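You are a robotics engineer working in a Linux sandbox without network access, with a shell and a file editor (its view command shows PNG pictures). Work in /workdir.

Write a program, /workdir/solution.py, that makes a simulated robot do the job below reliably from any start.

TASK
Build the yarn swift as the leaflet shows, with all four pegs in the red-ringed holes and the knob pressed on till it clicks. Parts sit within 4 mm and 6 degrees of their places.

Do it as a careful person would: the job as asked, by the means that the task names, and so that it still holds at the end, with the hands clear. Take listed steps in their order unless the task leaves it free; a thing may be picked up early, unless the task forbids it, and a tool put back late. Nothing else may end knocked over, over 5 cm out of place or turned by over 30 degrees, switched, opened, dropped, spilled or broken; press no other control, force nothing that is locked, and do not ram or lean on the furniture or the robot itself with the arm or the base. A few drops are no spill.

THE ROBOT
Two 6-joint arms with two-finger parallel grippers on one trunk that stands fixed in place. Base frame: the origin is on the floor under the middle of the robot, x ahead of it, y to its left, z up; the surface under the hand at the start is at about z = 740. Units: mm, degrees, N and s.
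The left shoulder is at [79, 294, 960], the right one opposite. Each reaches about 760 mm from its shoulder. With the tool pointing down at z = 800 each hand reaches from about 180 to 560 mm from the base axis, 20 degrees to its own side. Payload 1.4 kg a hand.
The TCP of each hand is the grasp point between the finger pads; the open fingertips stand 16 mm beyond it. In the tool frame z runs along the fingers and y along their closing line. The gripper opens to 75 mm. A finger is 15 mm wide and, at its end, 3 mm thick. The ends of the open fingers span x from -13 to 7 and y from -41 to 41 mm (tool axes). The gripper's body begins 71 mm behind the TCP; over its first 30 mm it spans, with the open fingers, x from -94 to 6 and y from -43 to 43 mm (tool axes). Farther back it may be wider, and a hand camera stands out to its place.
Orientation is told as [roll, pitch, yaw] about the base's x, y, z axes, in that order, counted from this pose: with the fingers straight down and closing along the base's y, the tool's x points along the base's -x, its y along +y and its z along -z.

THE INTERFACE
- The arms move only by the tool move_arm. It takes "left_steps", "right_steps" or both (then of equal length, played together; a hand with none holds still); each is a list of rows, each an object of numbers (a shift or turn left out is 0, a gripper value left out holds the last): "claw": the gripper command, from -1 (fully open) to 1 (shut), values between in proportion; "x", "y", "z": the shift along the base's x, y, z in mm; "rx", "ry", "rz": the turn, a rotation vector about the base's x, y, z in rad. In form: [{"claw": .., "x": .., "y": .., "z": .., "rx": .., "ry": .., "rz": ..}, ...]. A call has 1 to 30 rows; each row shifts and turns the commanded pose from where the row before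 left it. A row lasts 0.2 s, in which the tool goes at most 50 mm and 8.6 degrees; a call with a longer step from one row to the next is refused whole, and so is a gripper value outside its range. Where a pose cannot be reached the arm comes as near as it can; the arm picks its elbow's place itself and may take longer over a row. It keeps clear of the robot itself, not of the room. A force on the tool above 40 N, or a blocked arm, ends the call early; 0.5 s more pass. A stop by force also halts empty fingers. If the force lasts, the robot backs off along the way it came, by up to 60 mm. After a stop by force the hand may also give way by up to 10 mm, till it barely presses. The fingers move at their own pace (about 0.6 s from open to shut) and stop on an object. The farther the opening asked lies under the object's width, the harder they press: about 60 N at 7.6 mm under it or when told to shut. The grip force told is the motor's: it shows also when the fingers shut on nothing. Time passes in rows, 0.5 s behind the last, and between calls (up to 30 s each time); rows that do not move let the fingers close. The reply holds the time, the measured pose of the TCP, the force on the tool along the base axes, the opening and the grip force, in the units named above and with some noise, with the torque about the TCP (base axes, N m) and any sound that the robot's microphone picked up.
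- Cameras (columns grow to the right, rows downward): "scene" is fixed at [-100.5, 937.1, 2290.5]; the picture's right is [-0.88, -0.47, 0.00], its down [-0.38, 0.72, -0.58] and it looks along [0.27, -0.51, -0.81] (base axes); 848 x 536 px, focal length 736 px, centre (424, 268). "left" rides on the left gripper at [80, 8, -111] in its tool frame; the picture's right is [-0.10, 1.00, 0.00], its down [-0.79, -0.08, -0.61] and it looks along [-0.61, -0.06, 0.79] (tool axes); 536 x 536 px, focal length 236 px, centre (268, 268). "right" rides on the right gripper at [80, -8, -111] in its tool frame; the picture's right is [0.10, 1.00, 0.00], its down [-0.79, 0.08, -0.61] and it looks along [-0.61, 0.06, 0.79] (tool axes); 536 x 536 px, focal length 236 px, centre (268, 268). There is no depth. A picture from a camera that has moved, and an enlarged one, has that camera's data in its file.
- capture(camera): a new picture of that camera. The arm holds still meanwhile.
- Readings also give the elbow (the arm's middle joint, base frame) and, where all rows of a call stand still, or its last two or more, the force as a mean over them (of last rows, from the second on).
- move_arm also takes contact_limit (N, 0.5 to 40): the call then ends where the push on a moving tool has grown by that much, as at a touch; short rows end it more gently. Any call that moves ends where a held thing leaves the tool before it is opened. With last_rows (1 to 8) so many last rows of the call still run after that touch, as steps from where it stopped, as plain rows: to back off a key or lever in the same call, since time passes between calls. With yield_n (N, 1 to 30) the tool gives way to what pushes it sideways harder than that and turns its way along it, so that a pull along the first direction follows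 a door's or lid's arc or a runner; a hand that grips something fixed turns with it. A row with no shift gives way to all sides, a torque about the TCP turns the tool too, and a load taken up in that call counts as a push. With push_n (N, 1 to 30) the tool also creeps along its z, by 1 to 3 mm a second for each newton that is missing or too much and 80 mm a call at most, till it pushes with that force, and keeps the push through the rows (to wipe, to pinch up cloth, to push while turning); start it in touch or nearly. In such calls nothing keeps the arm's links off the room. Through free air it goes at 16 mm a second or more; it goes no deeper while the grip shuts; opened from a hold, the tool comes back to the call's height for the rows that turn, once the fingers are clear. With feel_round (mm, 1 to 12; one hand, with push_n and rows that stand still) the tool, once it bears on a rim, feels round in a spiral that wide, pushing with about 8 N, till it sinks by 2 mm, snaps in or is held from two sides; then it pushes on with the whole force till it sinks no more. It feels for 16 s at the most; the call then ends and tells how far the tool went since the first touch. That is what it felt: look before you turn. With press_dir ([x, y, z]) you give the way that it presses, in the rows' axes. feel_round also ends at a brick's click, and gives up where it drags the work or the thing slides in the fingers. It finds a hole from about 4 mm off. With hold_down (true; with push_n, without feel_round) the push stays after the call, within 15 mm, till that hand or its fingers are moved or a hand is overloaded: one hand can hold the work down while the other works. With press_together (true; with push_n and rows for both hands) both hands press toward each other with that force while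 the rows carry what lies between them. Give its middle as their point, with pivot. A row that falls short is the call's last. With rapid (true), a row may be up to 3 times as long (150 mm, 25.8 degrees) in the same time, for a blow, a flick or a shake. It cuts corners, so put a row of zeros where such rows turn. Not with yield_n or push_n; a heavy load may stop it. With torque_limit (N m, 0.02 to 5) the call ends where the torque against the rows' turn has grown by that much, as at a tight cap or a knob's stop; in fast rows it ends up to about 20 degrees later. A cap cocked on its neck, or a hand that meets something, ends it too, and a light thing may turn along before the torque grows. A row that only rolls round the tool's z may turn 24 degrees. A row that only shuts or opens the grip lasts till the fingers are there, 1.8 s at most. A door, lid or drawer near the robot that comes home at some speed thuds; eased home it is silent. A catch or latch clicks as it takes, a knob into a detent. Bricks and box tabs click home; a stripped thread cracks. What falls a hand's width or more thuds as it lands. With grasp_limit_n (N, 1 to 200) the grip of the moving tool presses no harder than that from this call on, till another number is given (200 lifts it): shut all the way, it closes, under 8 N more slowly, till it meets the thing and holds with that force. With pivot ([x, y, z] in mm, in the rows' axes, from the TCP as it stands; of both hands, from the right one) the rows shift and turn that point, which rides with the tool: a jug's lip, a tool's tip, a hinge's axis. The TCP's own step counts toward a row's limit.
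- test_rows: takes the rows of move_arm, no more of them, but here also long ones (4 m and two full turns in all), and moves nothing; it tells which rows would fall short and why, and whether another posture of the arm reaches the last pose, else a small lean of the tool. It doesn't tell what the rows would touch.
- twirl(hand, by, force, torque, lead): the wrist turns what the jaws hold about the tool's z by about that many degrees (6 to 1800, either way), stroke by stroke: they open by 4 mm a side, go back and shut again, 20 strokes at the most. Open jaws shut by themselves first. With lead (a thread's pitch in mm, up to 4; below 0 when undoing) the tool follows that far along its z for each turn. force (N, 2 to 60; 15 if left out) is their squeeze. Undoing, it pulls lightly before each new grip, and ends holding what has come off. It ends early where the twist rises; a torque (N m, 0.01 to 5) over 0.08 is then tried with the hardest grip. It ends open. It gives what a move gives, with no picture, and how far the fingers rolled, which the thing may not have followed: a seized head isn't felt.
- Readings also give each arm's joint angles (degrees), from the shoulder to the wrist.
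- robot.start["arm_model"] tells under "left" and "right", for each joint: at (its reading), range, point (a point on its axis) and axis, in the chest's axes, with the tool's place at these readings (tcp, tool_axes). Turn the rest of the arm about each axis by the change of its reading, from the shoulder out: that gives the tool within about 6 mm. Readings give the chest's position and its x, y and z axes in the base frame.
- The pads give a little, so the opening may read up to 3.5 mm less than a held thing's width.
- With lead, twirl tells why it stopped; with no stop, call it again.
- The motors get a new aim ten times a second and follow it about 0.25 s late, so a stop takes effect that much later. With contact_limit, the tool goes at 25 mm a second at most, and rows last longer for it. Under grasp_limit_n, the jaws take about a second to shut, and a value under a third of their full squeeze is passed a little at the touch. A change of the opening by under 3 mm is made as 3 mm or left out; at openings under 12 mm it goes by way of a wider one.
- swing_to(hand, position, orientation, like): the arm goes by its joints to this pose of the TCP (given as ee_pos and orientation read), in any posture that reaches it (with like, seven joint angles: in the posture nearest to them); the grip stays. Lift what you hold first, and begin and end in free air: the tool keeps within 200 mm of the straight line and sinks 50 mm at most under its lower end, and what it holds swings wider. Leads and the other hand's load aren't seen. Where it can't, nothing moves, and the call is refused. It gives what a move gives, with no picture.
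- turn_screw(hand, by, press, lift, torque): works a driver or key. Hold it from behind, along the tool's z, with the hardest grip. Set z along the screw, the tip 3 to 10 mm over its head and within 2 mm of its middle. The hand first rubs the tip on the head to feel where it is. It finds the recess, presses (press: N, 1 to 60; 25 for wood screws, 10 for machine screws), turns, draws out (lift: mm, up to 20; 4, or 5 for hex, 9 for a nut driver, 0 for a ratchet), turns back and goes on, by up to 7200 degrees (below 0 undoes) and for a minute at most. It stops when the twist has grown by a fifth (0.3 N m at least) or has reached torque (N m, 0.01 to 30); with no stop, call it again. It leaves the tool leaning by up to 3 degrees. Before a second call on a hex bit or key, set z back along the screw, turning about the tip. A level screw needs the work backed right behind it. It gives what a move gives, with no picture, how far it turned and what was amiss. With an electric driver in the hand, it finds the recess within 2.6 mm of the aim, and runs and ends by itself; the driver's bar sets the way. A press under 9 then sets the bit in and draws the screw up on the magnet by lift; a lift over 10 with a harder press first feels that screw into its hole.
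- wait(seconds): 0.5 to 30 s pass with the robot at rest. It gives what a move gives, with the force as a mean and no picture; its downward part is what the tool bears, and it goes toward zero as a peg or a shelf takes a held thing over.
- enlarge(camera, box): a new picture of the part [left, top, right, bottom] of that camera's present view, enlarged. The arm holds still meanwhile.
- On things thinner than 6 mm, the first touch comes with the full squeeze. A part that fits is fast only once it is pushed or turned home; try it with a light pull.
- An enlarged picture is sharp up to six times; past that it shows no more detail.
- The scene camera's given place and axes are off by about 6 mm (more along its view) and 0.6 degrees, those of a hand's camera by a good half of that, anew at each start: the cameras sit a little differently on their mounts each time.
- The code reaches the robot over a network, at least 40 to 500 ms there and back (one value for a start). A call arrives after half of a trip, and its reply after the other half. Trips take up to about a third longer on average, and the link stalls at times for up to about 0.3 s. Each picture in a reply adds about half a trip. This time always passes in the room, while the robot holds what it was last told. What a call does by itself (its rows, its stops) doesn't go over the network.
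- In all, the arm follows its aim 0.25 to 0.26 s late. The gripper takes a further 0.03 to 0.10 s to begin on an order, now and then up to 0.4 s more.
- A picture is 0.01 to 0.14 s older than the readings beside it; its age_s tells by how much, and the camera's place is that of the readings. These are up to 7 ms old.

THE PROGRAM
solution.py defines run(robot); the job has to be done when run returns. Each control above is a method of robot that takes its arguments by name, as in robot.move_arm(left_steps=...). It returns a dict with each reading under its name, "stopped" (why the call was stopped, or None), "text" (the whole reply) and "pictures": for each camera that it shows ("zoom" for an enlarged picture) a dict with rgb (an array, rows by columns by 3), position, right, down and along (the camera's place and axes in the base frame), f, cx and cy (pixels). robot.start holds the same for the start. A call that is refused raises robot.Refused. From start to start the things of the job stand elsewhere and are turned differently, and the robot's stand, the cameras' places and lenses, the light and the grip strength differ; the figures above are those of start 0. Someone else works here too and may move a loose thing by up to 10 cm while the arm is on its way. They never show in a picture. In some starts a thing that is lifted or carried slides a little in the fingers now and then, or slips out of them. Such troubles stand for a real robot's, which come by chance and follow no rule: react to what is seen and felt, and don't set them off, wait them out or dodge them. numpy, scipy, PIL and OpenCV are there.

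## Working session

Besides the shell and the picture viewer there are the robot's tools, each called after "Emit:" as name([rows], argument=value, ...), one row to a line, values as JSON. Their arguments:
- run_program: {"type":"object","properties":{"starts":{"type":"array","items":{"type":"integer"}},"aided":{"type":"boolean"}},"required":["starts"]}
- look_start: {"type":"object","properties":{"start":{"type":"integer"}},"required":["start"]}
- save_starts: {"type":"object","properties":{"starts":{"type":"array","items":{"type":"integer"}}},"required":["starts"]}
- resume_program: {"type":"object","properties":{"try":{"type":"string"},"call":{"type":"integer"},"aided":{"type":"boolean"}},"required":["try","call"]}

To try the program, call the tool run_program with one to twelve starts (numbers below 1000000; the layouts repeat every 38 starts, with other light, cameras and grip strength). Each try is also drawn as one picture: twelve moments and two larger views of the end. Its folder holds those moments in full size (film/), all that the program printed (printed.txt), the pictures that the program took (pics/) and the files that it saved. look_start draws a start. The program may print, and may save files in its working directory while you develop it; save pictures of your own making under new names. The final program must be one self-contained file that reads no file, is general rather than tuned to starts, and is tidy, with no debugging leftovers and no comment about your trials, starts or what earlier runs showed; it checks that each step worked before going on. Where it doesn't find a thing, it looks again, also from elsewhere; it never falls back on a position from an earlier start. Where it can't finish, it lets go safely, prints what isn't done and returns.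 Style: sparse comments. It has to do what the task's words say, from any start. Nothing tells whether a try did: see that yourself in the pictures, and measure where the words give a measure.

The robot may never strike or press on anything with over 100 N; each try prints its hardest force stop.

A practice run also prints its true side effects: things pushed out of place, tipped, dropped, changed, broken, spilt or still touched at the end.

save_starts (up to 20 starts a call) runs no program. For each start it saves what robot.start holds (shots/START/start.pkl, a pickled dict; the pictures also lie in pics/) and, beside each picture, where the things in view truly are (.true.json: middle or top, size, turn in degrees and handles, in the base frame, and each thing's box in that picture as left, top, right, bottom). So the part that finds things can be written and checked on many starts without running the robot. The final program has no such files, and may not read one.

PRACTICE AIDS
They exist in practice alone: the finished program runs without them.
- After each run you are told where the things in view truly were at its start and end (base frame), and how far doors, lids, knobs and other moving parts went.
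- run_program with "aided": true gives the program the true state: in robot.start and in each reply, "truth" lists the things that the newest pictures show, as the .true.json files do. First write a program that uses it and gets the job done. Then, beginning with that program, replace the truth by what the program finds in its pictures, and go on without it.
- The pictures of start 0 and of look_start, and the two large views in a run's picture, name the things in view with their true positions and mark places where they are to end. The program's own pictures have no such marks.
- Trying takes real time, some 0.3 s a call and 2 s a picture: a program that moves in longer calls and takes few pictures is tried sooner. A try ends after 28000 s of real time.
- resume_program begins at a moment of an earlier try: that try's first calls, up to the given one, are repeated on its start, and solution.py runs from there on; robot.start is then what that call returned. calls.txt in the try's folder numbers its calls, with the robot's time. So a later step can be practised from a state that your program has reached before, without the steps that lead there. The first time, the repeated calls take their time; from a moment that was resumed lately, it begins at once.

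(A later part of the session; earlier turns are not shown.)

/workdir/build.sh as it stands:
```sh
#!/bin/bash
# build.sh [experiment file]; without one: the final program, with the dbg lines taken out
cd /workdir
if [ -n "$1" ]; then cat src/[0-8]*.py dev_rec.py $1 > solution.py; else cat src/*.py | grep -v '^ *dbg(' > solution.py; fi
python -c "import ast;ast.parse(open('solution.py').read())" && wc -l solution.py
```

Emit:
run_program(starts=[0,38])

```text
start 0: the program ran to its end; ended at 348 s after 191 calls; force stops 0; side effects: none; picture: runs/036_start0/film.png
truly, at the start (base frame, mm): lower swift foot middle [579.0, 205.0, 758.0], turned -80.0 degrees; upper swift foot middle [419.0, 321.0, 758.0], turned 93.0 degrees; swift spindle middle [501.0, -280.0, 795.0], turned -90.0 degrees; swift riser middle [500.0, 428.0, 761.0], turned -109.0 degrees; bearing ring middle [293.0, 317.0, 749.0], turned 81.0 degrees; lower swift arm middle [351.0, 268.0, 755.0], turned -90.0 degrees; upper swift arm middle [414.0, -361.0, 755.0], turned 84.0 degrees; swift peg middle [501.0, -180.0, 805.0], turned -90.0 degrees; swift peg middle [501.0, -230.0, 805.0], turned -90.0 degrees; swift peg middle [501.0, -330.0, 805.0], turned -90.0 degrees; swift peg middle [501.0, -380.0, 805.0], turned -90.0 degrees; swift knob middle [494.0, 233.0, 757.0], turned -174.0 degrees; blue project board middle [481.0, 30.0, 743.0], turned -90.0 degrees; peg block middle [501.0, -280.0, 756.0], turned -90.0 degrees
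truly, at the end (base frame, mm): lower swift foot middle [439.0, -28.0, 758.0], turned -29.0 degrees; upper swift foot middle [439.0, -28.0, 758.0], turned 61.0 degrees; swift spindle middle [440.0, -28.0, 794.0], turned -40.0 degrees; swift riser middle [500.0, 428.0, 761.0], turned -109.0 degrees; bearing ring middle [293.0, 317.0, 749.0], turned 81.0 degrees; lower swift arm middle [351.0, 268.0, 755.0], turned -90.0 degrees; upper swift arm middle [414.0, -361.0, 755.0], turned 84.0 degrees; swift peg middle [500.0, -179.0, 805.0], turned -85.0 degrees; swift peg middle [499.0, -330.0, 805.0], turned -90.0 degrees; swift peg middle [499.0, -380.0, 805.0], turned -90.0 degrees; swift knob middle [494.0, 233.0, 757.0], turned -174.0 degrees; blue project board middle [481.0, 30.0, 743.0], turned -90.0 degrees; peg block middle [499.0, -280.0, 756.0], turned -90.0 degrees; swift leaflet middle [795.0, -44.0, 873.0], turned -94.0 degrees
drop spindle [  18. -310.   61.]
Trouble: dropped
SPINDLE IN
calls 192

start 38: the program ran to its end; ended at 285 s after 163 calls; force stops 0; side effects: none; picture: runs/036_start38/film.png
truly, at the start (base frame, mm): lower swift foot middle [579.0, 205.0, 758.0], turned -80.0 degrees; upper swift foot middle [419.0, 321.0, 758.0], turned 93.0 degrees; swift spindle middle [501.0, -280.0, 795.0], turned -90.0 degrees; swift riser middle [500.0, 428.0, 761.0], turned -109.0 degrees; bearing ring middle [293.0, 317.0, 749.0], turned 81.0 degrees; lower swift arm middle [351.0, 268.0, 755.0], turned -90.0 degrees; upper swift arm middle [414.0, -361.0, 755.0], turned 84.0 degrees; swift peg middle [501.0, -180.0, 805.0], turned -90.0 degrees; swift peg middle [501.0, -230.0, 805.0], turned -90.0 degrees; swift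 peg middle [501.0, -330.0, 805.0], turned -90.0 degrees; swift peg middle [501.0, -380.0, 805.0], turned -90.0 degrees; swift knob middle [494.0, 233.0, 757.0], turned -174.0 degrees; blue project board middle [481.0, 30.0, 743.0], turned -90.0 degrees; peg block middle [501.0, -280.0, 756.0], turned -90.0 degrees
truly, at the end (base frame, mm): lower swift foot middle [398.0, -39.0, 758.0], turned -30.0 degrees; upper swift foot middle [398.0, -39.0, 758.0], turned 60.0 degrees; swift spindle middle [398.0, -39.0, 794.0], turned -34.0 degrees; swift riser middle [500.0, 428.0, 761.0], turned -109.0 degrees; bearing ring middle [293.0, 317.0, 749.0], turned 81.0 degrees; lower swift arm middle [351.0, 268.0, 755.0], turned -90.0 degrees; upper swift arm middle [414.0, -361.0, 755.0], turned 84.0 degrees; swift peg middle [501.0, -180.0, 805.0], turned -90.0 degrees; swift peg middle [501.0, -380.0, 805.0], turned -90.0 degrees; swift knob middle [494.0, 233.0, 757.0], turned -174.0 degrees; blue project board middle [481.0, 30.0, 743.0], turned -90.0 degrees; peg block middle [501.0, -281.0, 756.0], turned -90.0 degrees; swift leaflet middle [795.0, -44.0, 873.0], turned -94.0 degrees
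drop spindle [  23. -309.   61.]
Trouble: dropped
SPINDLE IN
calls 164
```

```bash
cd /workdir && ./build.sh && python lint.py; wc solution.py
```

```text
2358 solution.py
undefined set()
long [] blank []
  2358  15225 114962 solution.py
```

Emit:
run_program(starts=[131,132,133,134])

```text
start 131: the program ran to its end; ended at 782 s after 439 calls; force stops 0; side effects: none; picture: runs/037_start131/film.png
truly, at the start (base frame, mm): lower swift foot middle [499.0, -97.0, 758.0], turned -113.0 degrees; upper swift foot middle [427.0, 213.0, 758.0], turned -90.0 degrees; swift spindle middle [506.0, -407.0, 795.0], turned -90.0 degrees; swift riser middle [543.0, 191.0, 761.0], turned -12.0 degrees; bearing ring middle [624.0, 62.0, 750.0], turned -31.0 degrees; lower swift arm middle [333.0, 127.0, 755.0], turned -88.0 degrees; upper swift arm middle [356.0, -336.0, 755.0], turned -90.0 degrees; swift peg middle [506.0, -307.0, 805.0], turned -90.0 degrees; swift peg middle [506.0, -357.0, 805.0], turned -90.0 degrees; swift peg middle [507.0, -457.0, 805.0], turned -90.0 degrees; swift peg middle [507.0, -507.0, 805.0], turned -90.0 degrees; swift knob middle [600.0, 187.0, 757.0], turned -169.0 degrees; blue project board middle [484.0, -97.0, 743.0], turned -90.0 degrees; peg block middle [506.0, -407.0, 756.0], turned -90.0 degrees
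truly, at the end (base frame, mm): lower swift foot middle [415.0, -2.0, 758.0], turned -135.0 degrees; upper swift foot middle [415.0, -2.0, 758.0], turned -45.0 degrees; swift riser middle [415.0, -2.0, 785.0], turned 47.0 degrees; lower swift arm middle [415.0, -1.0, 817.0], turned -89.0 degrees; upper swift arm middle [415.0, -1.0, 817.0], turned 1.0 degrees; swift peg middle [413.0, 153.0, 865.0], turned -29.0 degrees; swift peg middle [570.0, 3.0, 865.0], turned -44.0 degrees; swift peg middle [260.0, -5.0, 865.0], turned -59.0 degrees; swift peg middle [417.0, -157.0, 865.0], turned -75.0 degrees; swift knob middle [415.0, -1.0, 840.0], turned -154.0 degrees; peg block middle [506.0, -406.0, 756.0], turned -90.0 degrees
The swift is built.

start 132: the program ran to its end; ended at 830 s after 473 calls; force stops 0; side effects: none; picture: runs/037_start132/film.png
truly, at the start (base frame, mm): lower swift foot middle [519.0, 123.0, 758.0], turned 29.0 degrees; upper swift foot middle [439.0, 391.0, 758.0], turned 85.0 degrees; swift spindle middle [501.0, -280.0, 795.0], turned -90.0 degrees; swift riser middle [559.0, 424.0, 761.0], turned 134.0 degrees; bearing ring middle [622.0, 290.0, 750.0], turned 84.0 degrees; lower swift arm middle [351.0, 268.0, 755.0], turned -90.0 degrees; upper swift arm middle [340.0, -243.0, 755.0], turned 81.0 degrees; swift peg middle [501.0, -180.0, 805.0], turned -90.0 degrees; swift peg middle [501.0, -230.0, 805.0], turned -90.0 degrees; swift peg middle [501.0, -330.0, 805.0], turned -90.0 degrees; swift peg middle [501.0, -380.0, 805.0], turned -90.0 degrees; swift knob middle [526.0, 350.0, 757.0], turned -173.0 degrees; blue project board middle [481.0, 30.0, 743.0], turned -90.0 degrees; peg block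 middle [501.0, -280.0, 756.0], turned -90.0 degrees
truly, at the end (base frame, mm): lower swift foot middle [407.0, -44.0, 758.0], turned -29.0 degrees; upper swift foot middle [407.0, -44.0, 758.0], turned -119.0 degrees; swift riser middle [406.0, -45.0, 785.0], turned 80.0 degrees; lower swift arm middle [405.0, -45.0, 817.0], turned 18.0 degrees; upper swift arm middle [405.0, -45.0, 817.0], turned 108.0 degrees; swift peg middle [553.0, 3.0, 865.0], turned -12.0 degrees; swift peg middle [357.0, 102.0, 865.0], turned -57.0 degrees; swift peg middle [453.0, -192.0, 865.0], turned -56.0 degrees; swift peg middle [258.0, -94.0, 865.0], turned -58.0 degrees; swift knob middle [405.0, -45.0, 840.0], turned 88.0 degrees; peg block middle [501.0, -280.0, 756.0], turned -90.0 degrees
Trouble: the knob is not where it was
The swift is built.

start 133: the program ran to its end; ended at 802 s after 429 calls; force stops 0; side effects: none; picture: runs/037_start133/film.png
truly, at the start (base frame, mm): lower swift foot middle [521.0, 76.0, 758.0], turned 127.0 degrees; upper swift foot middle [511.0, 555.0, 757.0], turned 124.0 degrees; swift spindle middle [451.0, -230.0, 795.0], turned -90.0 degrees; swift riser middle [362.0, 207.0, 761.0], turned 114.0 degrees; bearing ring middle [583.0, 397.0, 750.0], turned -10.0 degrees; lower swift arm middle [260.0, 336.0, 755.0], turned -86.0 degrees; upper swift arm middle [386.0, -177.0, 755.0], turned -91.0 degrees; swift peg middle [451.0, -130.0, 805.0], turned -90.0 degrees; swift peg middle [451.0, -180.0, 805.0], turned -90.0 degrees; swift peg middle [451.0, -280.0, 805.0], turned -90.0 degrees; swift peg middle [451.0, -330.0, 805.0], turned -90.0 degrees; swift knob middle [569.0, 255.0, 757.0], turned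 176.0 degrees; blue project board middle [431.0, 80.0, 743.0], turned -90.0 degrees; peg block middle [451.0, -230.0, 756.0], turned -90.0 degrees
truly, at the end (base frame, mm): lower swift foot middle [400.0, 22.0, 758.0], turned 135.0 degrees; upper swift foot middle [400.0, 22.0, 758.0], turned 45.0 degrees; swift riser middle [399.0, 22.0, 785.0], turned 97.0 degrees; lower swift arm middle [399.0, 23.0, 817.0], turned -1.0 degrees; upper swift arm middle [399.0, 23.0, 817.0], turned -92.0 degrees; swift peg middle [554.0, 19.0, 865.0], turned -106.0 degrees; swift peg middle [405.0, 178.0, 865.0], turned -62.0 degrees; swift peg middle [393.0, -132.0, 865.0], turned -77.0 degrees; swift peg middle [244.0, 26.0, 865.0], turned -47.0 degrees; swift knob middle [399.0, 22.0, 840.0], turned -64.0 degrees; peg block middle [451.0, -230.0, 756.0], turned -90.0 degrees
The swift is built.

start 134: the program ran to its end; ended at 652 s after 394 calls; force stops 0; side effects: none; picture: runs/037_start134/film.png
truly, at the start (base frame, mm): lower swift foot middle [405.0, 24.0, 758.0], turned 104.0 degrees; upper swift foot middle [400.0, 378.0, 758.0], turned -94.0 degrees; swift spindle middle [457.0, -242.0, 795.0], turned -90.0 degrees; swift riser middle [522.0, 462.0, 761.0], turned -176.0 degrees; bearing ring middle [490.0, 407.0, 750.0], turned 83.0 degrees; lower swift arm middle [317.0, 395.0, 755.0], turned -92.0 degrees; upper swift arm middle [307.0, -170.0, 755.0], turned -90.0 degrees; swift peg middle [457.0, -142.0, 805.0], turned -90.0 degrees; swift peg middle [457.0, -192.0, 805.0], turned -90.0 degrees; swift peg middle [456.0, -292.0, 805.0], turned -90.0 degrees; swift peg middle [456.0, -342.0, 805.0], turned -90.0 degrees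; swift knob middle [577.0, 134.0, 757.0], turned -44.0 degrees; blue project board middle [437.0, 68.0, 743.0], turned -90.0 degrees; peg block middle [457.0, -242.0, 756.0], turned -90.0 degrees
truly, at the end (base frame, mm): lower swift foot middle [429.0, 61.0, 758.0], turned 69.0 degrees; upper swift foot middle [429.0, 61.0, 758.0], turned 159.0 degrees; swift riser middle [429.0, 62.0, 785.0], turned -152.0 degrees; lower swift arm middle [429.0, 61.0, 817.0], turned 114.0 degrees; upper swift arm middle [429.0, 61.0, 817.0], turned 24.0 degrees; swift peg middle [570.0, 124.0, 865.0], turned -111.0 degrees; swift peg middle [367.0, 203.0, 865.0], turned -51.0 degrees; swift peg middle [491.0, -81.0, 865.0], turned -36.0 degrees; swift peg middle [287.0, -1.0, 865.0], turned -36.0 degrees; swift knob middle [429.0, 61.0, 840.0], turned -51.0 degrees; peg block middle [456.0, -241.0, 756.0], turned -90.0 degrees
The swift is built.
```

View /workdir/runs/037_start132/film.png

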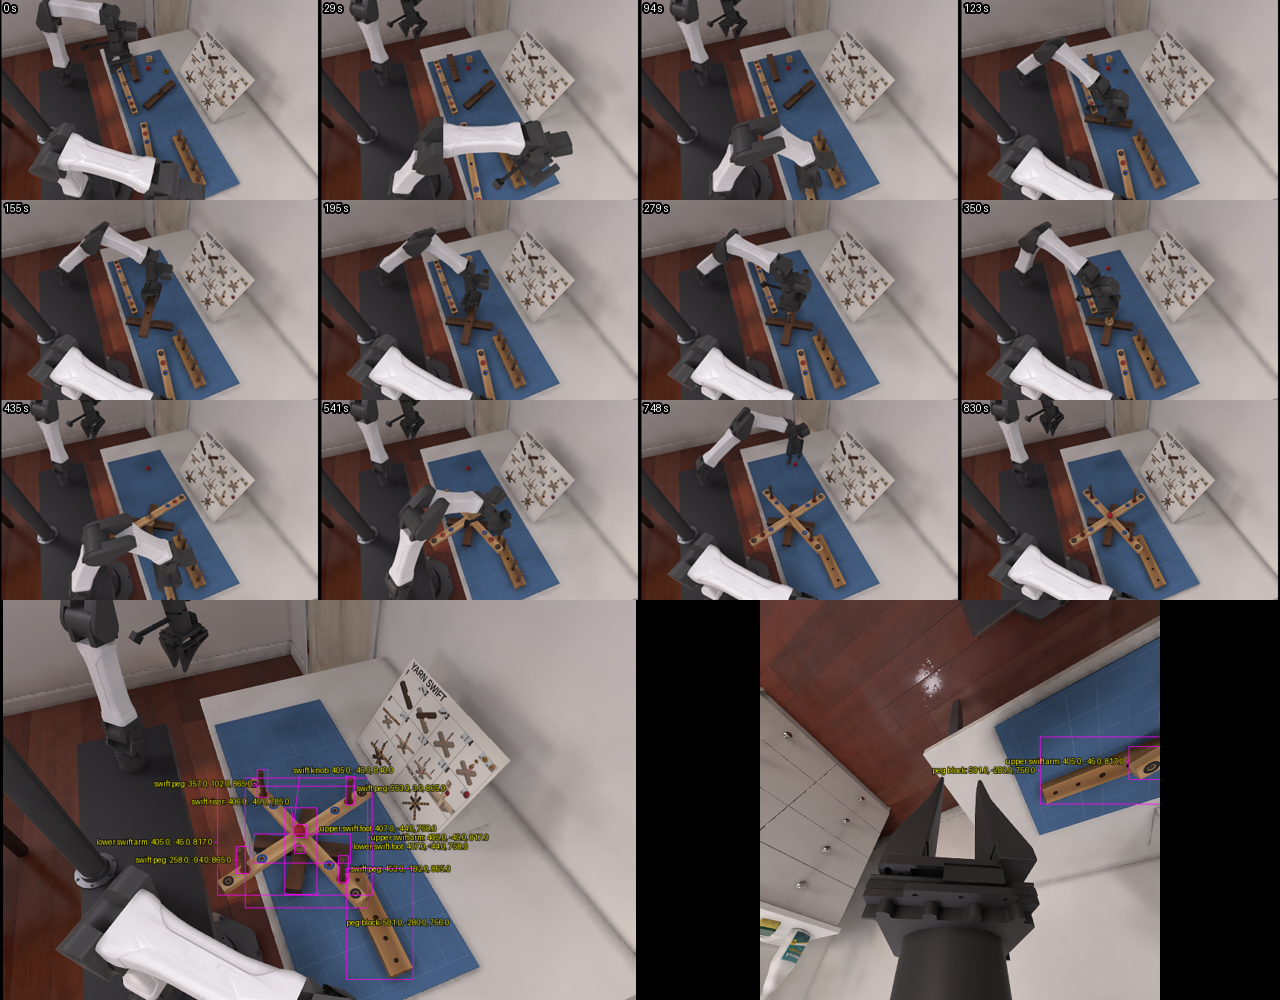

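```bash
cd /workdir && rm -rf src_037 && cp -r src src_037 && cp solution.py final_037.py
```

```text
(no output)
```

Emit:
run_program(starts=[26,27,28,29,30,31,32,33,34,35,36,37])

```text
start 26: the program ran to its end; ended at 824 s after 397 calls; force stops 0; side effects: none; picture: runs/038_start26/film.png
truly, at the start (base frame, mm): lower swift foot middle [454.0, 17.0, 758.0], turned -72.0 degrees; upper swift foot middle [324.0, 271.0, 758.0], turned -90.0 degrees; swift spindle middle [399.0, -349.0, 795.0], turned -90.0 degrees; swift riser middle [489.0, 418.0, 761.0], turned -165.0 degrees; bearing ring middle [399.0, 272.0, 750.0], turned 33.0 degrees; lower swift arm middle [205.0, 256.0, 755.0], turned -93.0 degrees; upper swift arm middle [261.0, -307.0, 755.0], turned -79.0 degrees; swift peg middle [399.0, -249.0, 805.0], turned -90.0 degrees; swift peg middle [399.0, -299.0, 805.0], turned -90.0 degrees; swift peg middle [399.0, -399.0, 805.0], turned -90.0 degrees; swift peg middle [399.0, -449.0, 805.0], turned -90.0 degrees; swift knob middle [523.0, 174.0, 757.0], turned -159.0 degrees; peg block middle [399.0, -349.0, 756.0], turned -90.0 degrees; blue project board middle [379.0, -39.0, 743.0], turned -90.0 degrees; swift leaflet middle [705.0, 36.0, 873.0], turned -89.0 degrees
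truly, at the end (base frame, mm): lower swift foot middle [387.0, -19.0, 758.0], turned 25.0 degrees; upper swift foot middle [386.0, -20.0, 758.0], turned -65.0 degrees; swift spindle middle [387.0, -20.0, 794.0], turned -53.0 degrees; swift riser middle [387.0, -20.0, 785.0], turned -94.0 degrees; bearing ring middle [387.0, -20.0, 804.0], turned -17.0 degrees; lower swift arm middle [205.0, 256.0, 755.0], turned -93.0 degrees; upper swift arm middle [261.0, -307.0, 755.0], turned -79.0 degrees; swift peg middle [399.0, -249.0, 805.0], turned -90.0 degrees; swift peg middle [399.0, -299.0, 805.0], turned -90.0 degrees; swift peg middle [399.0, -399.0, 805.0], turned -90.0 degrees; swift peg middle [399.0, -449.0, 805.0], turned -90.0 degrees; swift knob middle [523.0, 174.0, 757.0], turned -159.0 degrees; peg block middle [399.0, -349.0, 756.0], turned -90.0 degrees
Trouble: the lower arm is not where it was
Trouble: the lower arm is not where it was
Trouble: the left arm stopped short: out of reach
Trouble: the left arm stopped short: out of reach
Trouble: the left arm stopped short: out of reach
Trouble: the left arm stopped short: out of reach
Trouble: the left arm stopped short: out of reach
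Trouble: the left arm stopped short: out of reach
Not done: lower arm, upper arm, peg 1, peg 2, peg 3, peg 4, knob

start 27: the program ran to its end; ended at 715 s after 423 calls; force stops 0; side effects: none; picture: runs/038_start27/film.png
truly, at the start (base frame, mm): lower swift foot middle [553.0, 56.0, 758.0], turned -178.0 degrees; upper swift foot middle [426.0, 340.0, 758.0], turned -90.0 degrees; swift spindle middle [501.0, -280.0, 795.0], turned -90.0 degrees; swift riser middle [619.0, 299.0, 761.0], turned 114.0 degrees; bearing ring middle [604.0, 417.0, 750.0], turned 106.0 degrees; lower swift arm middle [351.0, 268.0, 755.0], turned -90.0 degrees; upper swift arm middle [385.0, -237.0, 755.0], turned 86.0 degrees; swift peg middle [501.0, -180.0, 805.0], turned -90.0 degrees; swift peg middle [501.0, -230.0, 805.0], turned -90.0 degrees; swift peg middle [501.0, -330.0, 805.0], turned -90.0 degrees; swift peg middle [501.0, -380.0, 805.0], turned -90.0 degrees; swift knob middle [418.0, 120.0, 757.0], turned -147.0 degrees; peg block middle [501.0, -280.0, 756.0], turned -90.0 degrees
truly, at the end (base frame, mm): lower swift foot middle [400.0, -38.0, 758.0], turned 150.0 degrees; upper swift foot middle [400.0, -39.0, 758.0], turned -120.0 degrees; swift riser middle [400.0, -38.0, 785.0], turned 99.0 degrees; lower swift arm middle [400.0, -39.0, 817.0], turned 15.0 degrees; upper swift arm middle [400.0, -39.0, 817.0], turned 106.0 degrees; swift peg middle [549.0, 2.0, 865.0], turned -15.0 degrees; swift peg middle [358.0, 110.0, 865.0], turned -44.0 degrees; swift peg middle [441.0, -188.0, 865.0], turned -45.0 degrees; swift peg middle [251.0, -79.0, 865.0], turned -76.0 degrees; swift knob middle [400.0, -38.0, 840.0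], turned 114.0 degrees; peg block middle [500.0, -280.0, 756.0], turned -90.0 degrees
Trouble: the knob is not where it was
The swift is built.

start 28: the program ran to its end; ended at 801 s after 466 calls; force stops 0; side effects: none; picture: runs/038_start28/film.png
truly, at the start (base frame, mm): lower swift foot middle [480.0, -101.0, 758.0], turned 125.0 degrees; upper swift foot middle [548.0, 149.0, 758.0], turned 11.0 degrees; swift spindle middle [499.0, -387.0, 795.0], turned -90.0 degrees; swift riser middle [615.0, 241.0, 761.0], turned 170.0 degrees; bearing ring middle [525.0, 52.0, 750.0], turned 35.0 degrees; lower swift arm middle [352.0, 162.0, 755.0], turned -90.0 degrees; upper swift arm middle [372.0, -470.0, 755.0], turned -77.0 degrees; swift peg middle [499.0, -287.0, 805.0], turned -90.0 degrees; swift peg middle [499.0, -337.0, 805.0], turned -90.0 degrees; swift peg middle [498.0, -487.0, 805.0], turned -90.0 degrees; swift knob middle [406.0, 58.0, 757.0], turned -143.0 degrees; peg block middle [499.0, -387.0, 756.0], turned -90.0 degrees; blue project board middle [481.0, -77.0, 743.0], turned -90.0 degrees
truly, at the end (base frame, mm): lower swift foot middle [412.0, -100.0, 758.0], turned -175.0 degrees; upper swift foot middle [411.0, -100.0, 758.0], turned 95.0 degrees; swift riser middle [412.0, -99.0, 785.0], turned -168.0 degrees; lower swift arm middle [412.0, -99.0, 817.0], turned -131.0 degrees; upper swift arm middle [412.0, -99.0, 817.0], turned -41.0 degrees; swift peg middle [515.0, 17.0, 865.0], turned -42.0 degrees; swift peg middle [529.0, -201.0, 865.0], turned -41.0 degrees; swift peg middle [295.0, 2.0, 865.0], turned -71.0 degrees; swift peg middle [309.0, -215.0, 865.0], turned -115.0 degrees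; swift knob middle [412.0, -99.0, 840.0], turned -167.0 degrees; peg block middle [498.0, -387.0, 756.0], turned -90.0 degrees
The swift is built.

start 29: the program ran to its end; ended at 699 s after 403 calls; force stops 0; side effects: none; picture: runs/038_start29/film.png
truly, at the start (base frame, mm): lower swift foot middle [526.0, -204.0, 758.0], turned 94.0 degrees; upper swift foot middle [524.0, 254.0, 758.0], turned -7.0 degrees; swift spindle middle [458.0, -316.0, 795.0], turned -90.0 degrees; swift riser middle [525.0, 351.0, 761.0], turned -13.0 degrees; bearing ring middle [469.0, 81.0, 750.0], turned -164.0 degrees; lower swift arm middle [289.0, 205.0, 755.0], turned -80.0 degrees; upper swift arm middle [344.0, -408.0, 755.0], turned -104.0 degrees; swift peg middle [457.0, -216.0, 805.0], turned -90.0 degrees; swift peg middle [457.0, -266.0, 805.0], turned -90.0 degrees; swift peg middle [458.0, -366.0, 805.0], turned -90.0 degrees; swift peg middle [458.0, -416.0, 805.0], turned -90.0 degrees; swift knob middle [417.0, -126.0, 757.0], turned 54.0 degrees; blue project board middle [435.0, -6.0, 743.0], turned -90.0 degrees; peg block middle [458.0, -316.0, 756.0], turned -90.0 degrees
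truly, at the end (base frame, mm): lower swift foot middle [413.0, -17.0, 758.0], turned 116.0 degrees; upper swift foot middle [413.0, -17.0, 758.0], turned 26.0 degrees; swift riser middle [414.0, -16.0, 785.0], turned 43.0 degrees; lower swift arm middle [415.0, -16.0, 817.0], turned -18.0 degrees; upper swift arm middle [415.0, -16.0, 817.0], turned -107.0 degrees; swift peg middle [461.0, 133.0, 864.0], turned -33.0 degrees; swift peg middle [562.0, -64.0, 865.0], turned -48.0 degrees; swift peg middle [267.0, 31.0, 865.0], turned -78.0 degrees; swift peg middle [369.0, -163.0, 865.0], turned -49.0 degrees; swift knob middle [414.0, -16.0, 840.0], turned 34.0 degrees; peg block middle [458.0, -316.0, 756.0], turned -90.0 degrees
The swift is built.

start 30: the program ran to its end; ended at 1034 s after 484 calls; force stops 0; side effects: none; picture: runs/038_start30/film.png
truly, at the start (base frame, mm): lower swift foot middle [545.0, -183.0, 758.0], turned -88.0 degrees; upper swift foot middle [376.0, 440.0, 758.0], turned -90.0 degrees; swift spindle middle [451.0, -180.0, 795.0], turned -90.0 degrees; swift riser middle [574.0, 280.0, 761.0], turned -65.0 degrees; bearing ring middle [432.0, 390.0, 750.0], turned 14.0 degrees; lower swift arm middle [477.0, 606.0, 755.0], turned 4.0 degrees; upper swift arm middle [301.0, -108.0, 755.0], turned -90.0 degrees; swift peg middle [451.0, -80.0, 805.0], turned -90.0 degrees; swift peg middle [451.0, -130.0, 805.0], turned -90.0 degrees; swift peg middle [451.0, -230.0, 805.0], turned -90.0 degrees; swift peg middle [451.0, -280.0, 805.0], turned -90.0 degrees; swift knob middle [419.0, 139.0, 757.0], turned 141.0 degrees; peg block middle [451.0, -180.0, 756.0], turned -90.0 degrees; blue project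 board middle [431.0, 130.0, 743.0], turned -90.0 degrees
truly, at the end (base frame, mm): lower swift foot middle [444.0, 61.0, 758.0], turned -115.0 degrees; upper swift foot middle [444.0, 61.0, 758.0], turned 155.0 degrees; swift riser middle [445.0, 61.0, 785.0], turned -166.0 degrees; lower swift arm middle [445.0, 61.0, 817.0], turned -71.0 degrees; upper swift arm middle [446.0, 61.0, 817.0], turned 20.0 degrees; swift peg middle [591.0, 114.0, 865.0], turned -130.0 degrees; swift peg middle [395.0, 208.0, 865.0], turned -56.0 degrees; swift peg middle [495.0, -86.0, 865.0], turned -41.0 degrees; swift peg middle [300.0, 9.0, 865.0], turned -40.0 degrees; swift knob middle [445.0, 62.0, 840.0], turned 158.0 degrees; peg block middle [450.0, -179.0, 756.0], turned -90.0 degrees
Trouble: the left arm stopped short: stopped in row 5 (left hand): the held thing left the tool; the commanded pose is now the measured one
The swift is built.

start 31: the program ran to its end; ended at 635 s after 378 calls; force stops 0; side effects: none; picture: runs/038_start31/film.png
truly, at the start (base frame, mm): lower swift foot middle [511.0, 102.0, 758.0], turned -114.0 degrees; upper swift foot middle [379.0, 386.0, 758.0], turned -91.0 degrees; swift spindle middle [448.0, -235.0, 795.0], turned -91.0 degrees; swift riser middle [516.0, 453.0, 761.0], turned -177.0 degrees; bearing ring middle [476.0, 352.0, 750.0], turned -164.0 degrees; lower swift arm middle [304.0, 315.0, 755.0], turned -91.0 degrees; upper swift arm middle [287.0, -227.0, 755.0], turned 81.0 degrees; swift peg middle [449.0, -135.0, 805.0], turned -91.0 degrees; swift peg middle [449.0, -185.0, 805.0], turned -91.0 degrees; swift peg middle [448.0, -285.0, 805.0], turned -91.0 degrees; swift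 peg middle [447.0, -335.0, 805.0], turned -91.0 degrees; swift knob middle [498.0, 545.0, 757.0], turned 123.0 degrees; blue project board middle [431.0, 75.0, 743.0], turned -91.0 degrees; peg block middle [448.0, -235.0, 756.0], turned -91.0 degrees
truly, at the end (base frame, mm): lower swift foot middle [398.0, 41.0, 758.0], turned 83.0 degrees; upper swift foot middle [398.0, 41.0, 758.0], turned -7.0 degrees; swift riser middle [397.0, 40.0, 785.0], turned 179.0 degrees; lower swift arm middle [397.0, 40.0, 817.0], turned 129.0 degrees; upper swift arm middle [397.0, 40.0, 817.0], turned 39.0 degrees; swift peg middle [518.0, 136.0, 865.0], turned -111.0 degrees; swift peg middle [494.0, -82.0, 865.0], turned -52.0 degrees; swift peg middle [300.0, 160.0, 865.0], turned -21.0 degrees; swift peg middle [276.0, -57.0, 865.0], turned -36.0 degrees; swift knob middle [397.0, 40.0, 840.0], turned 132.0 degrees; peg block middle [449.0, -234.0, 756.0], turned -91.0 degrees
The swift is built.

start 32: the program ran to its end; ended at 839 s after 449 calls; force stops 0; side effects: none; picture: runs/038_start32/film.png
truly, at the start (base frame, mm): lower swift foot middle [502.0, 157.0, 758.0], turned -139.0 degrees; upper swift foot middle [499.0, 309.0, 758.0], turned 4.0 degrees; swift spindle middle [455.0, -193.0, 795.0], turned -90.0 degrees; swift riser middle [437.0, 567.0, 761.0], turned 169.0 degrees; bearing ring middle [438.0, 464.0, 750.0], turned -176.0 degrees; lower swift arm middle [294.0, 421.0, 755.0], turned 91.0 degrees; upper swift arm middle [304.0, -121.0, 755.0], turned -90.0 degrees; swift peg middle [454.0, -93.0, 805.0], turned -90.0 degrees; swift peg middle [454.0, -143.0, 805.0], turned -90.0 degrees; swift peg middle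 [455.0, -243.0, 805.0], turned -90.0 degrees; swift peg middle [455.0, -293.0, 805.0], turned -90.0 degrees; swift knob middle [578.0, 449.0, 757.0], turned 178.0 degrees; blue project board middle [433.0, 117.0, 743.0], turned -90.0 degrees; peg block middle [455.0, -193.0, 756.0], turned -90.0 degrees
truly, at the end (base frame, mm): lower swift foot middle [430.0, 103.0, 758.0], turned 70.0 degrees; upper swift foot middle [429.0, 103.0, 758.0], turned -20.0 degrees; swift riser middle [429.0, 104.0, 785.0], turned 90.0 degrees; lower swift arm middle [428.0, 104.0, 817.0], turned -66.0 degrees; upper swift arm middle [428.0, 104.0, 817.0], turned 24.0 degrees; swift peg middle [569.0, 168.0, 865.0], turned -66.0 degrees; swift peg middle [366.0, 246.0, 865.0], turned -51.0 degrees; swift peg middle [490.0, -38.0, 865.0], turned -36.0 degrees; swift peg middle [287.0, 40.0, 865.0], turned -35.0 degrees; swift knob middle [429.0, 104.0, 840.0], turned 67.0 degrees; peg block middle [454.0, -191.0, 756.0], turned -89.0 degrees
The swift is built.

start 33: the program ran to its end; ended at 747 s after 451 calls; force stops 0; side effects: none; picture: runs/038_start33/film.png
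truly, at the start (base frame, mm): lower swift foot middle [498.0, -16.0, 758.0], turned 77.0 degrees; upper swift foot middle [376.0, 340.0, 758.0], turned -90.0 degrees; swift spindle middle [451.0, -280.0, 795.0], turned -90.0 degrees; swift riser middle [582.0, 252.0, 761.0], turned 163.0 degrees; bearing ring middle [559.0, 376.0, 750.0], turned -55.0 degrees; lower swift arm middle [295.0, 299.0, 755.0], turned 84.0 degrees; upper swift arm middle [301.0, -208.0, 755.0], turned -90.0 degrees; swift peg middle [451.0, -180.0, 805.0], turned -90.0 degrees; swift peg middle [451.0, -230.0, 805.0], turned -90.0 degrees; swift peg middle [451.0, -330.0, 805.0], turned -90.0 degrees; swift peg middle [451.0, -380.0, 805.0], turned -90.0 degrees; swift knob middle [404.0, 45.0, 757.0], turned -44.0 degrees; peg block middle [451.0, -280.0, 756.0], turned -90.0 degrees; blue project board middle [431.0, 30.0, 743.0], turned -90.0 degrees
truly, at the end (base frame, mm): lower swift foot middle [416.0, 21.0, 758.0], turned 74.0 degrees; upper swift foot middle [417.0, 21.0, 758.0], turned -16.0 degrees; swift riser middle [416.0, 22.0, 785.0], turned 149.0 degrees; lower swift arm middle [416.0, 22.0, 817.0], turned -60.0 degrees; upper swift arm middle [416.0, 22.0, 817.0], turned -150.0 degrees; swift peg middle [549.0, 101.0, 865.0], turned -60.0 degrees; swift peg middle [339.0, 157.0, 865.0], turned -46.0 degrees; swift peg middle [493.0, -112.0, 865.0], turned -30.0 degrees; swift peg middle [282.0, -56.0, 865.0], turned -30.0 degrees; swift knob middle [416.0, 22.0, 840.0], turned -59.0 degrees; peg block middle [451.0, -280.0, 756.0], turned -90.0 degrees
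The swift is built.

start 34: the program ran to its end; ended at 791 s after 459 calls; force stops 0; side effects: none; picture: runs/038_start34/film.png
truly, at the start (base frame, mm): lower swift foot middle [461.0, 91.0, 758.0], turned 37.0 degrees; upper swift foot middle [391.0, 407.0, 758.0], turned -84.0 degrees; swift spindle middle [448.0, -247.0, 795.0], turned -90.0 degrees; swift riser middle [565.0, 286.0, 761.0], turned 57.0 degrees; bearing ring middle [491.0, 426.0, 750.0], turned 68.0 degrees; lower swift arm middle [300.0, 302.0, 755.0], turned -90.0 degrees; upper swift arm middle [290.0, -290.0, 755.0], turned 83.0 degrees; swift peg middle [448.0, -147.0, 805.0], turned -90.0 degrees; swift peg middle [448.0, -197.0, 805.0], turned -90.0 degrees; swift peg middle [448.0, -297.0, 805.0], turned -90.0 degrees; swift peg middle [448.0, -347.0, 805.0], turned -90.0 degrees; swift knob middle [389.0, 220.0, 757.0], turned -178.0 degrees; peg block middle [448.0, -247.0, 756.0], turned -90.0 degrees
truly, at the end (base frame, mm): lower swift foot middle [412.0, 19.0, 758.0], turned -60.0 degrees; upper swift foot middle [412.0, 19.0, 758.0], turned -150.0 degrees; swift riser middle [411.0, 20.0, 785.0], turned 117.0 degrees; lower swift arm middle [411.0, 19.0, 817.0], turned 165.0 degrees; upper swift arm middle [411.0, 19.0, 817.0], turned 75.0 degrees; swift peg middle [450.0, 169.0, 865.0], turned -59.0 degrees; swift peg middle [561.0, -20.0, 865.0], turned -58.0 degrees; swift peg middle [260.0, 58.0, 865.0], turned -14.0 degrees; swift peg middle [372.0, -131.0, 865.0], turned -60.0 degrees; swift knob middle [411.0, 20.0, 840.0], turned -177.0 degrees; peg block middle [447.0, -247.0, 756.0], turned -90.0 degrees
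Trouble: the left arm stopped short: stopped in row 5 (left hand): the held thing left the tool; the commanded pose is now the measured one
The swift is built.

start 35: the program ran to its end; ended at 650 s after 402 calls; force stops 0; side effects: none; picture: runs/038_start35/film.png
truly, at the start (base frame, mm): lower swift foot middle [480.0, 24.0, 758.0], turned 173.0 degrees; upper swift foot middle [376.0, 240.0, 758.0], turned -90.0 degrees; swift spindle middle [451.0, -380.0, 795.0], turned -90.0 degrees; swift riser middle [568.0, 230.0, 761.0], turned -153.0 degrees; bearing ring middle [494.0, 102.0, 750.0], turned 21.0 degrees; lower swift arm middle [301.0, 168.0, 755.0], turned -90.0 degrees; upper swift arm middle [272.0, -348.0, 755.0], turned -89.0 degrees; swift peg middle [451.0, -280.0, 805.0], turned -90.0 degrees; swift peg middle [451.0, -330.0, 805.0], turned -90.0 degrees; swift peg middle [451.0, -430.0, 805.0], turned -90.0 degrees; swift peg middle [451.0, -480.0, 805.0], turned -90.0 degrees; swift knob middle [455.0, 325.0, 757.0], turned -70.0 degrees; peg block middle [451.0, -380.0, 756.0], turned -90.0 degrees; blue project board middle [431.0, -70.0, 743.0], turned -90.0 degrees; swift leaflet middle [739.0, -10.0, 873.0], turned -93.0 degrees
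truly, at the end (base frame, mm): lower swift foot middle [413.0, -36.0, 758.0], turned 125.0 degrees; upper swift foot middle [413.0, -36.0, 758.0], turned -145.0 degrees; swift riser middle [414.0, -35.0, 785.0], turned -102.0 degrees; lower swift arm middle [415.0, -34.0, 817.0], turned 170.0 degrees; upper swift arm middle [415.0, -34.0, 817.0], turned 79.0 degrees; swift peg middle [445.0, 118.0, 864.0], turned -26.0 degrees; swift peg middle [567.0, -63.0, 865.0], turned -26.0 degrees; swift peg middle [262.0, -6.0, 865.0], turned -56.0 degrees; swift peg middle [384.0, -186.0, 865.0], turned -57.0 degrees; swift knob middle [414.0, -34.0, 840.0], turned -96.0 degrees; peg block middle [451.0, -380.0, 756.0], turned -91.0 degrees
The swift is built.

start 36: the program ran to its end; ended at 776 s after 468 calls; force stops 0; side effects: none; picture: runs/038_start36/film.png
truly, at the start (base frame, mm): lower swift foot middle [427.0, -80.0, 758.0], turned 56.0 degrees; upper swift foot middle [341.0, 379.0, 758.0], turned -99.0 degrees; swift spindle middle [404.0, -356.0, 795.0], turned -90.0 degrees; swift riser middle [429.0, 428.0, 761.0], turned 124.0 degrees; bearing ring middle [537.0, 311.0, 750.0], turned -45.0 degrees; lower swift arm middle [251.0, 191.0, 755.0], turned -90.0 degrees; upper swift arm middle [253.0, -285.0, 755.0], turned -90.0 degrees; swift peg middle [403.0, -256.0, 805.0], turned -90.0 degrees; swift peg middle [403.0, -306.0, 805.0], turned -90.0 degrees; swift peg middle [404.0, -406.0, 805.0], turned -90.0 degrees; swift peg middle [404.0, -456.0, 805.0], turned -90.0 degrees; peg block middle [404.0, -356.0, 756.0], turned -90.0 degrees; blue project board middle [382.0, -46.0, 743.0], turned -90.0 degrees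; swift leaflet middle [717.0, -89.0, 873.0], turned -86.0 degrees
truly, at the end (base frame, mm): lower swift foot middle [401.0, -60.0, 758.0], turned 115.0 degrees; upper swift foot middle [401.0, -60.0, 758.0], turned -155.0 degrees; swift riser middle [402.0, -60.0, 785.0], turned 92.0 degrees; lower swift arm middle [402.0, -60.0, 817.0], turned 162.0 degrees; upper swift arm middle [403.0, -60.0, 817.0], turned -109.0 degrees; swift peg middle [453.0, 87.0, 864.0], turned 41.0 degrees; swift peg middle [550.0, -109.0, 865.0], turned -49.0 degrees; swift peg middle [256.0, -11.0, 865.0], turned -49.0 degrees; swift peg middle [352.0, -207.0, 865.0], turned -64.0 degrees; swift knob middle [402.0, -60.0, 840.0], turned -143.0 degrees; peg block middle [403.0, -356.0, 756.0], turned -90.0 degrees
Trouble: the riser is not where it was
The swift is built.

start 37: the program ran to its end; ended at 760 s after 470 calls; force stops 0; side effects: none; picture: runs/038_start37/film.png
truly, at the start (base frame, mm): lower swift foot middle [413.0, 14.0, 758.0], turned 180.0 degrees; upper swift foot middle [449.0, 537.0, 758.0], turned -57.0 degrees; swift spindle middle [451.0, -230.0, 795.0], turned -90.0 degrees; swift riser middle [549.0, 260.0, 761.0], turned 110.0 degrees; bearing ring middle [525.0, 364.0, 750.0], turned 141.0 degrees; lower swift arm middle [274.0, 372.0, 755.0], turned -89.0 degrees; upper swift arm middle [311.0, -279.0, 755.0], turned -83.0 degrees; swift peg middle [451.0, -130.0, 805.0], turned -90.0 degrees; swift peg middle [451.0, -180.0, 805.0], turned -90.0 degrees; swift peg middle [451.0, -280.0, 805.0], turned -90.0 degrees; swift peg middle [451.0, -330.0, 805.0], turned -90.0 degrees; swift knob middle [552.0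, 147.0, 757.0], turned -171.0 degrees; peg block middle [451.0, -230.0, 756.0], turned -90.0 degrees
truly, at the end (base frame, mm): lower swift foot middle [399.0, 42.0, 758.0], turned 135.0 degrees; upper swift foot middle [399.0, 41.0, 758.0], turned -135.0 degrees; swift riser middle [398.0, 42.0, 785.0], turned 157.0 degrees; lower swift arm middle [399.0, 42.0, 817.0], turned 179.0 degrees; upper swift arm middle [399.0, 42.0, 817.0], turned -91.0 degrees; swift peg middle [554.0, 39.0, 865.0], turned -91.0 degrees; swift peg middle [402.0, 197.0, 865.0], turned -47.0 degrees; swift peg middle [395.0, -114.0, 865.0], turned -31.0 degrees; swift peg middle [244.0, 45.0, 865.0], turned -76.0 degrees; swift knob middle [399.0, 42.0, 840.0], turned -126.0 degrees; peg block middle [451.0, -229.0, 756.0], turned -90.0 degrees
Trouble: the left arm stopped short: stopped in row 10 (left hand): the held thing left the tool; the commanded pose is now the measured one
The swift is built.
```

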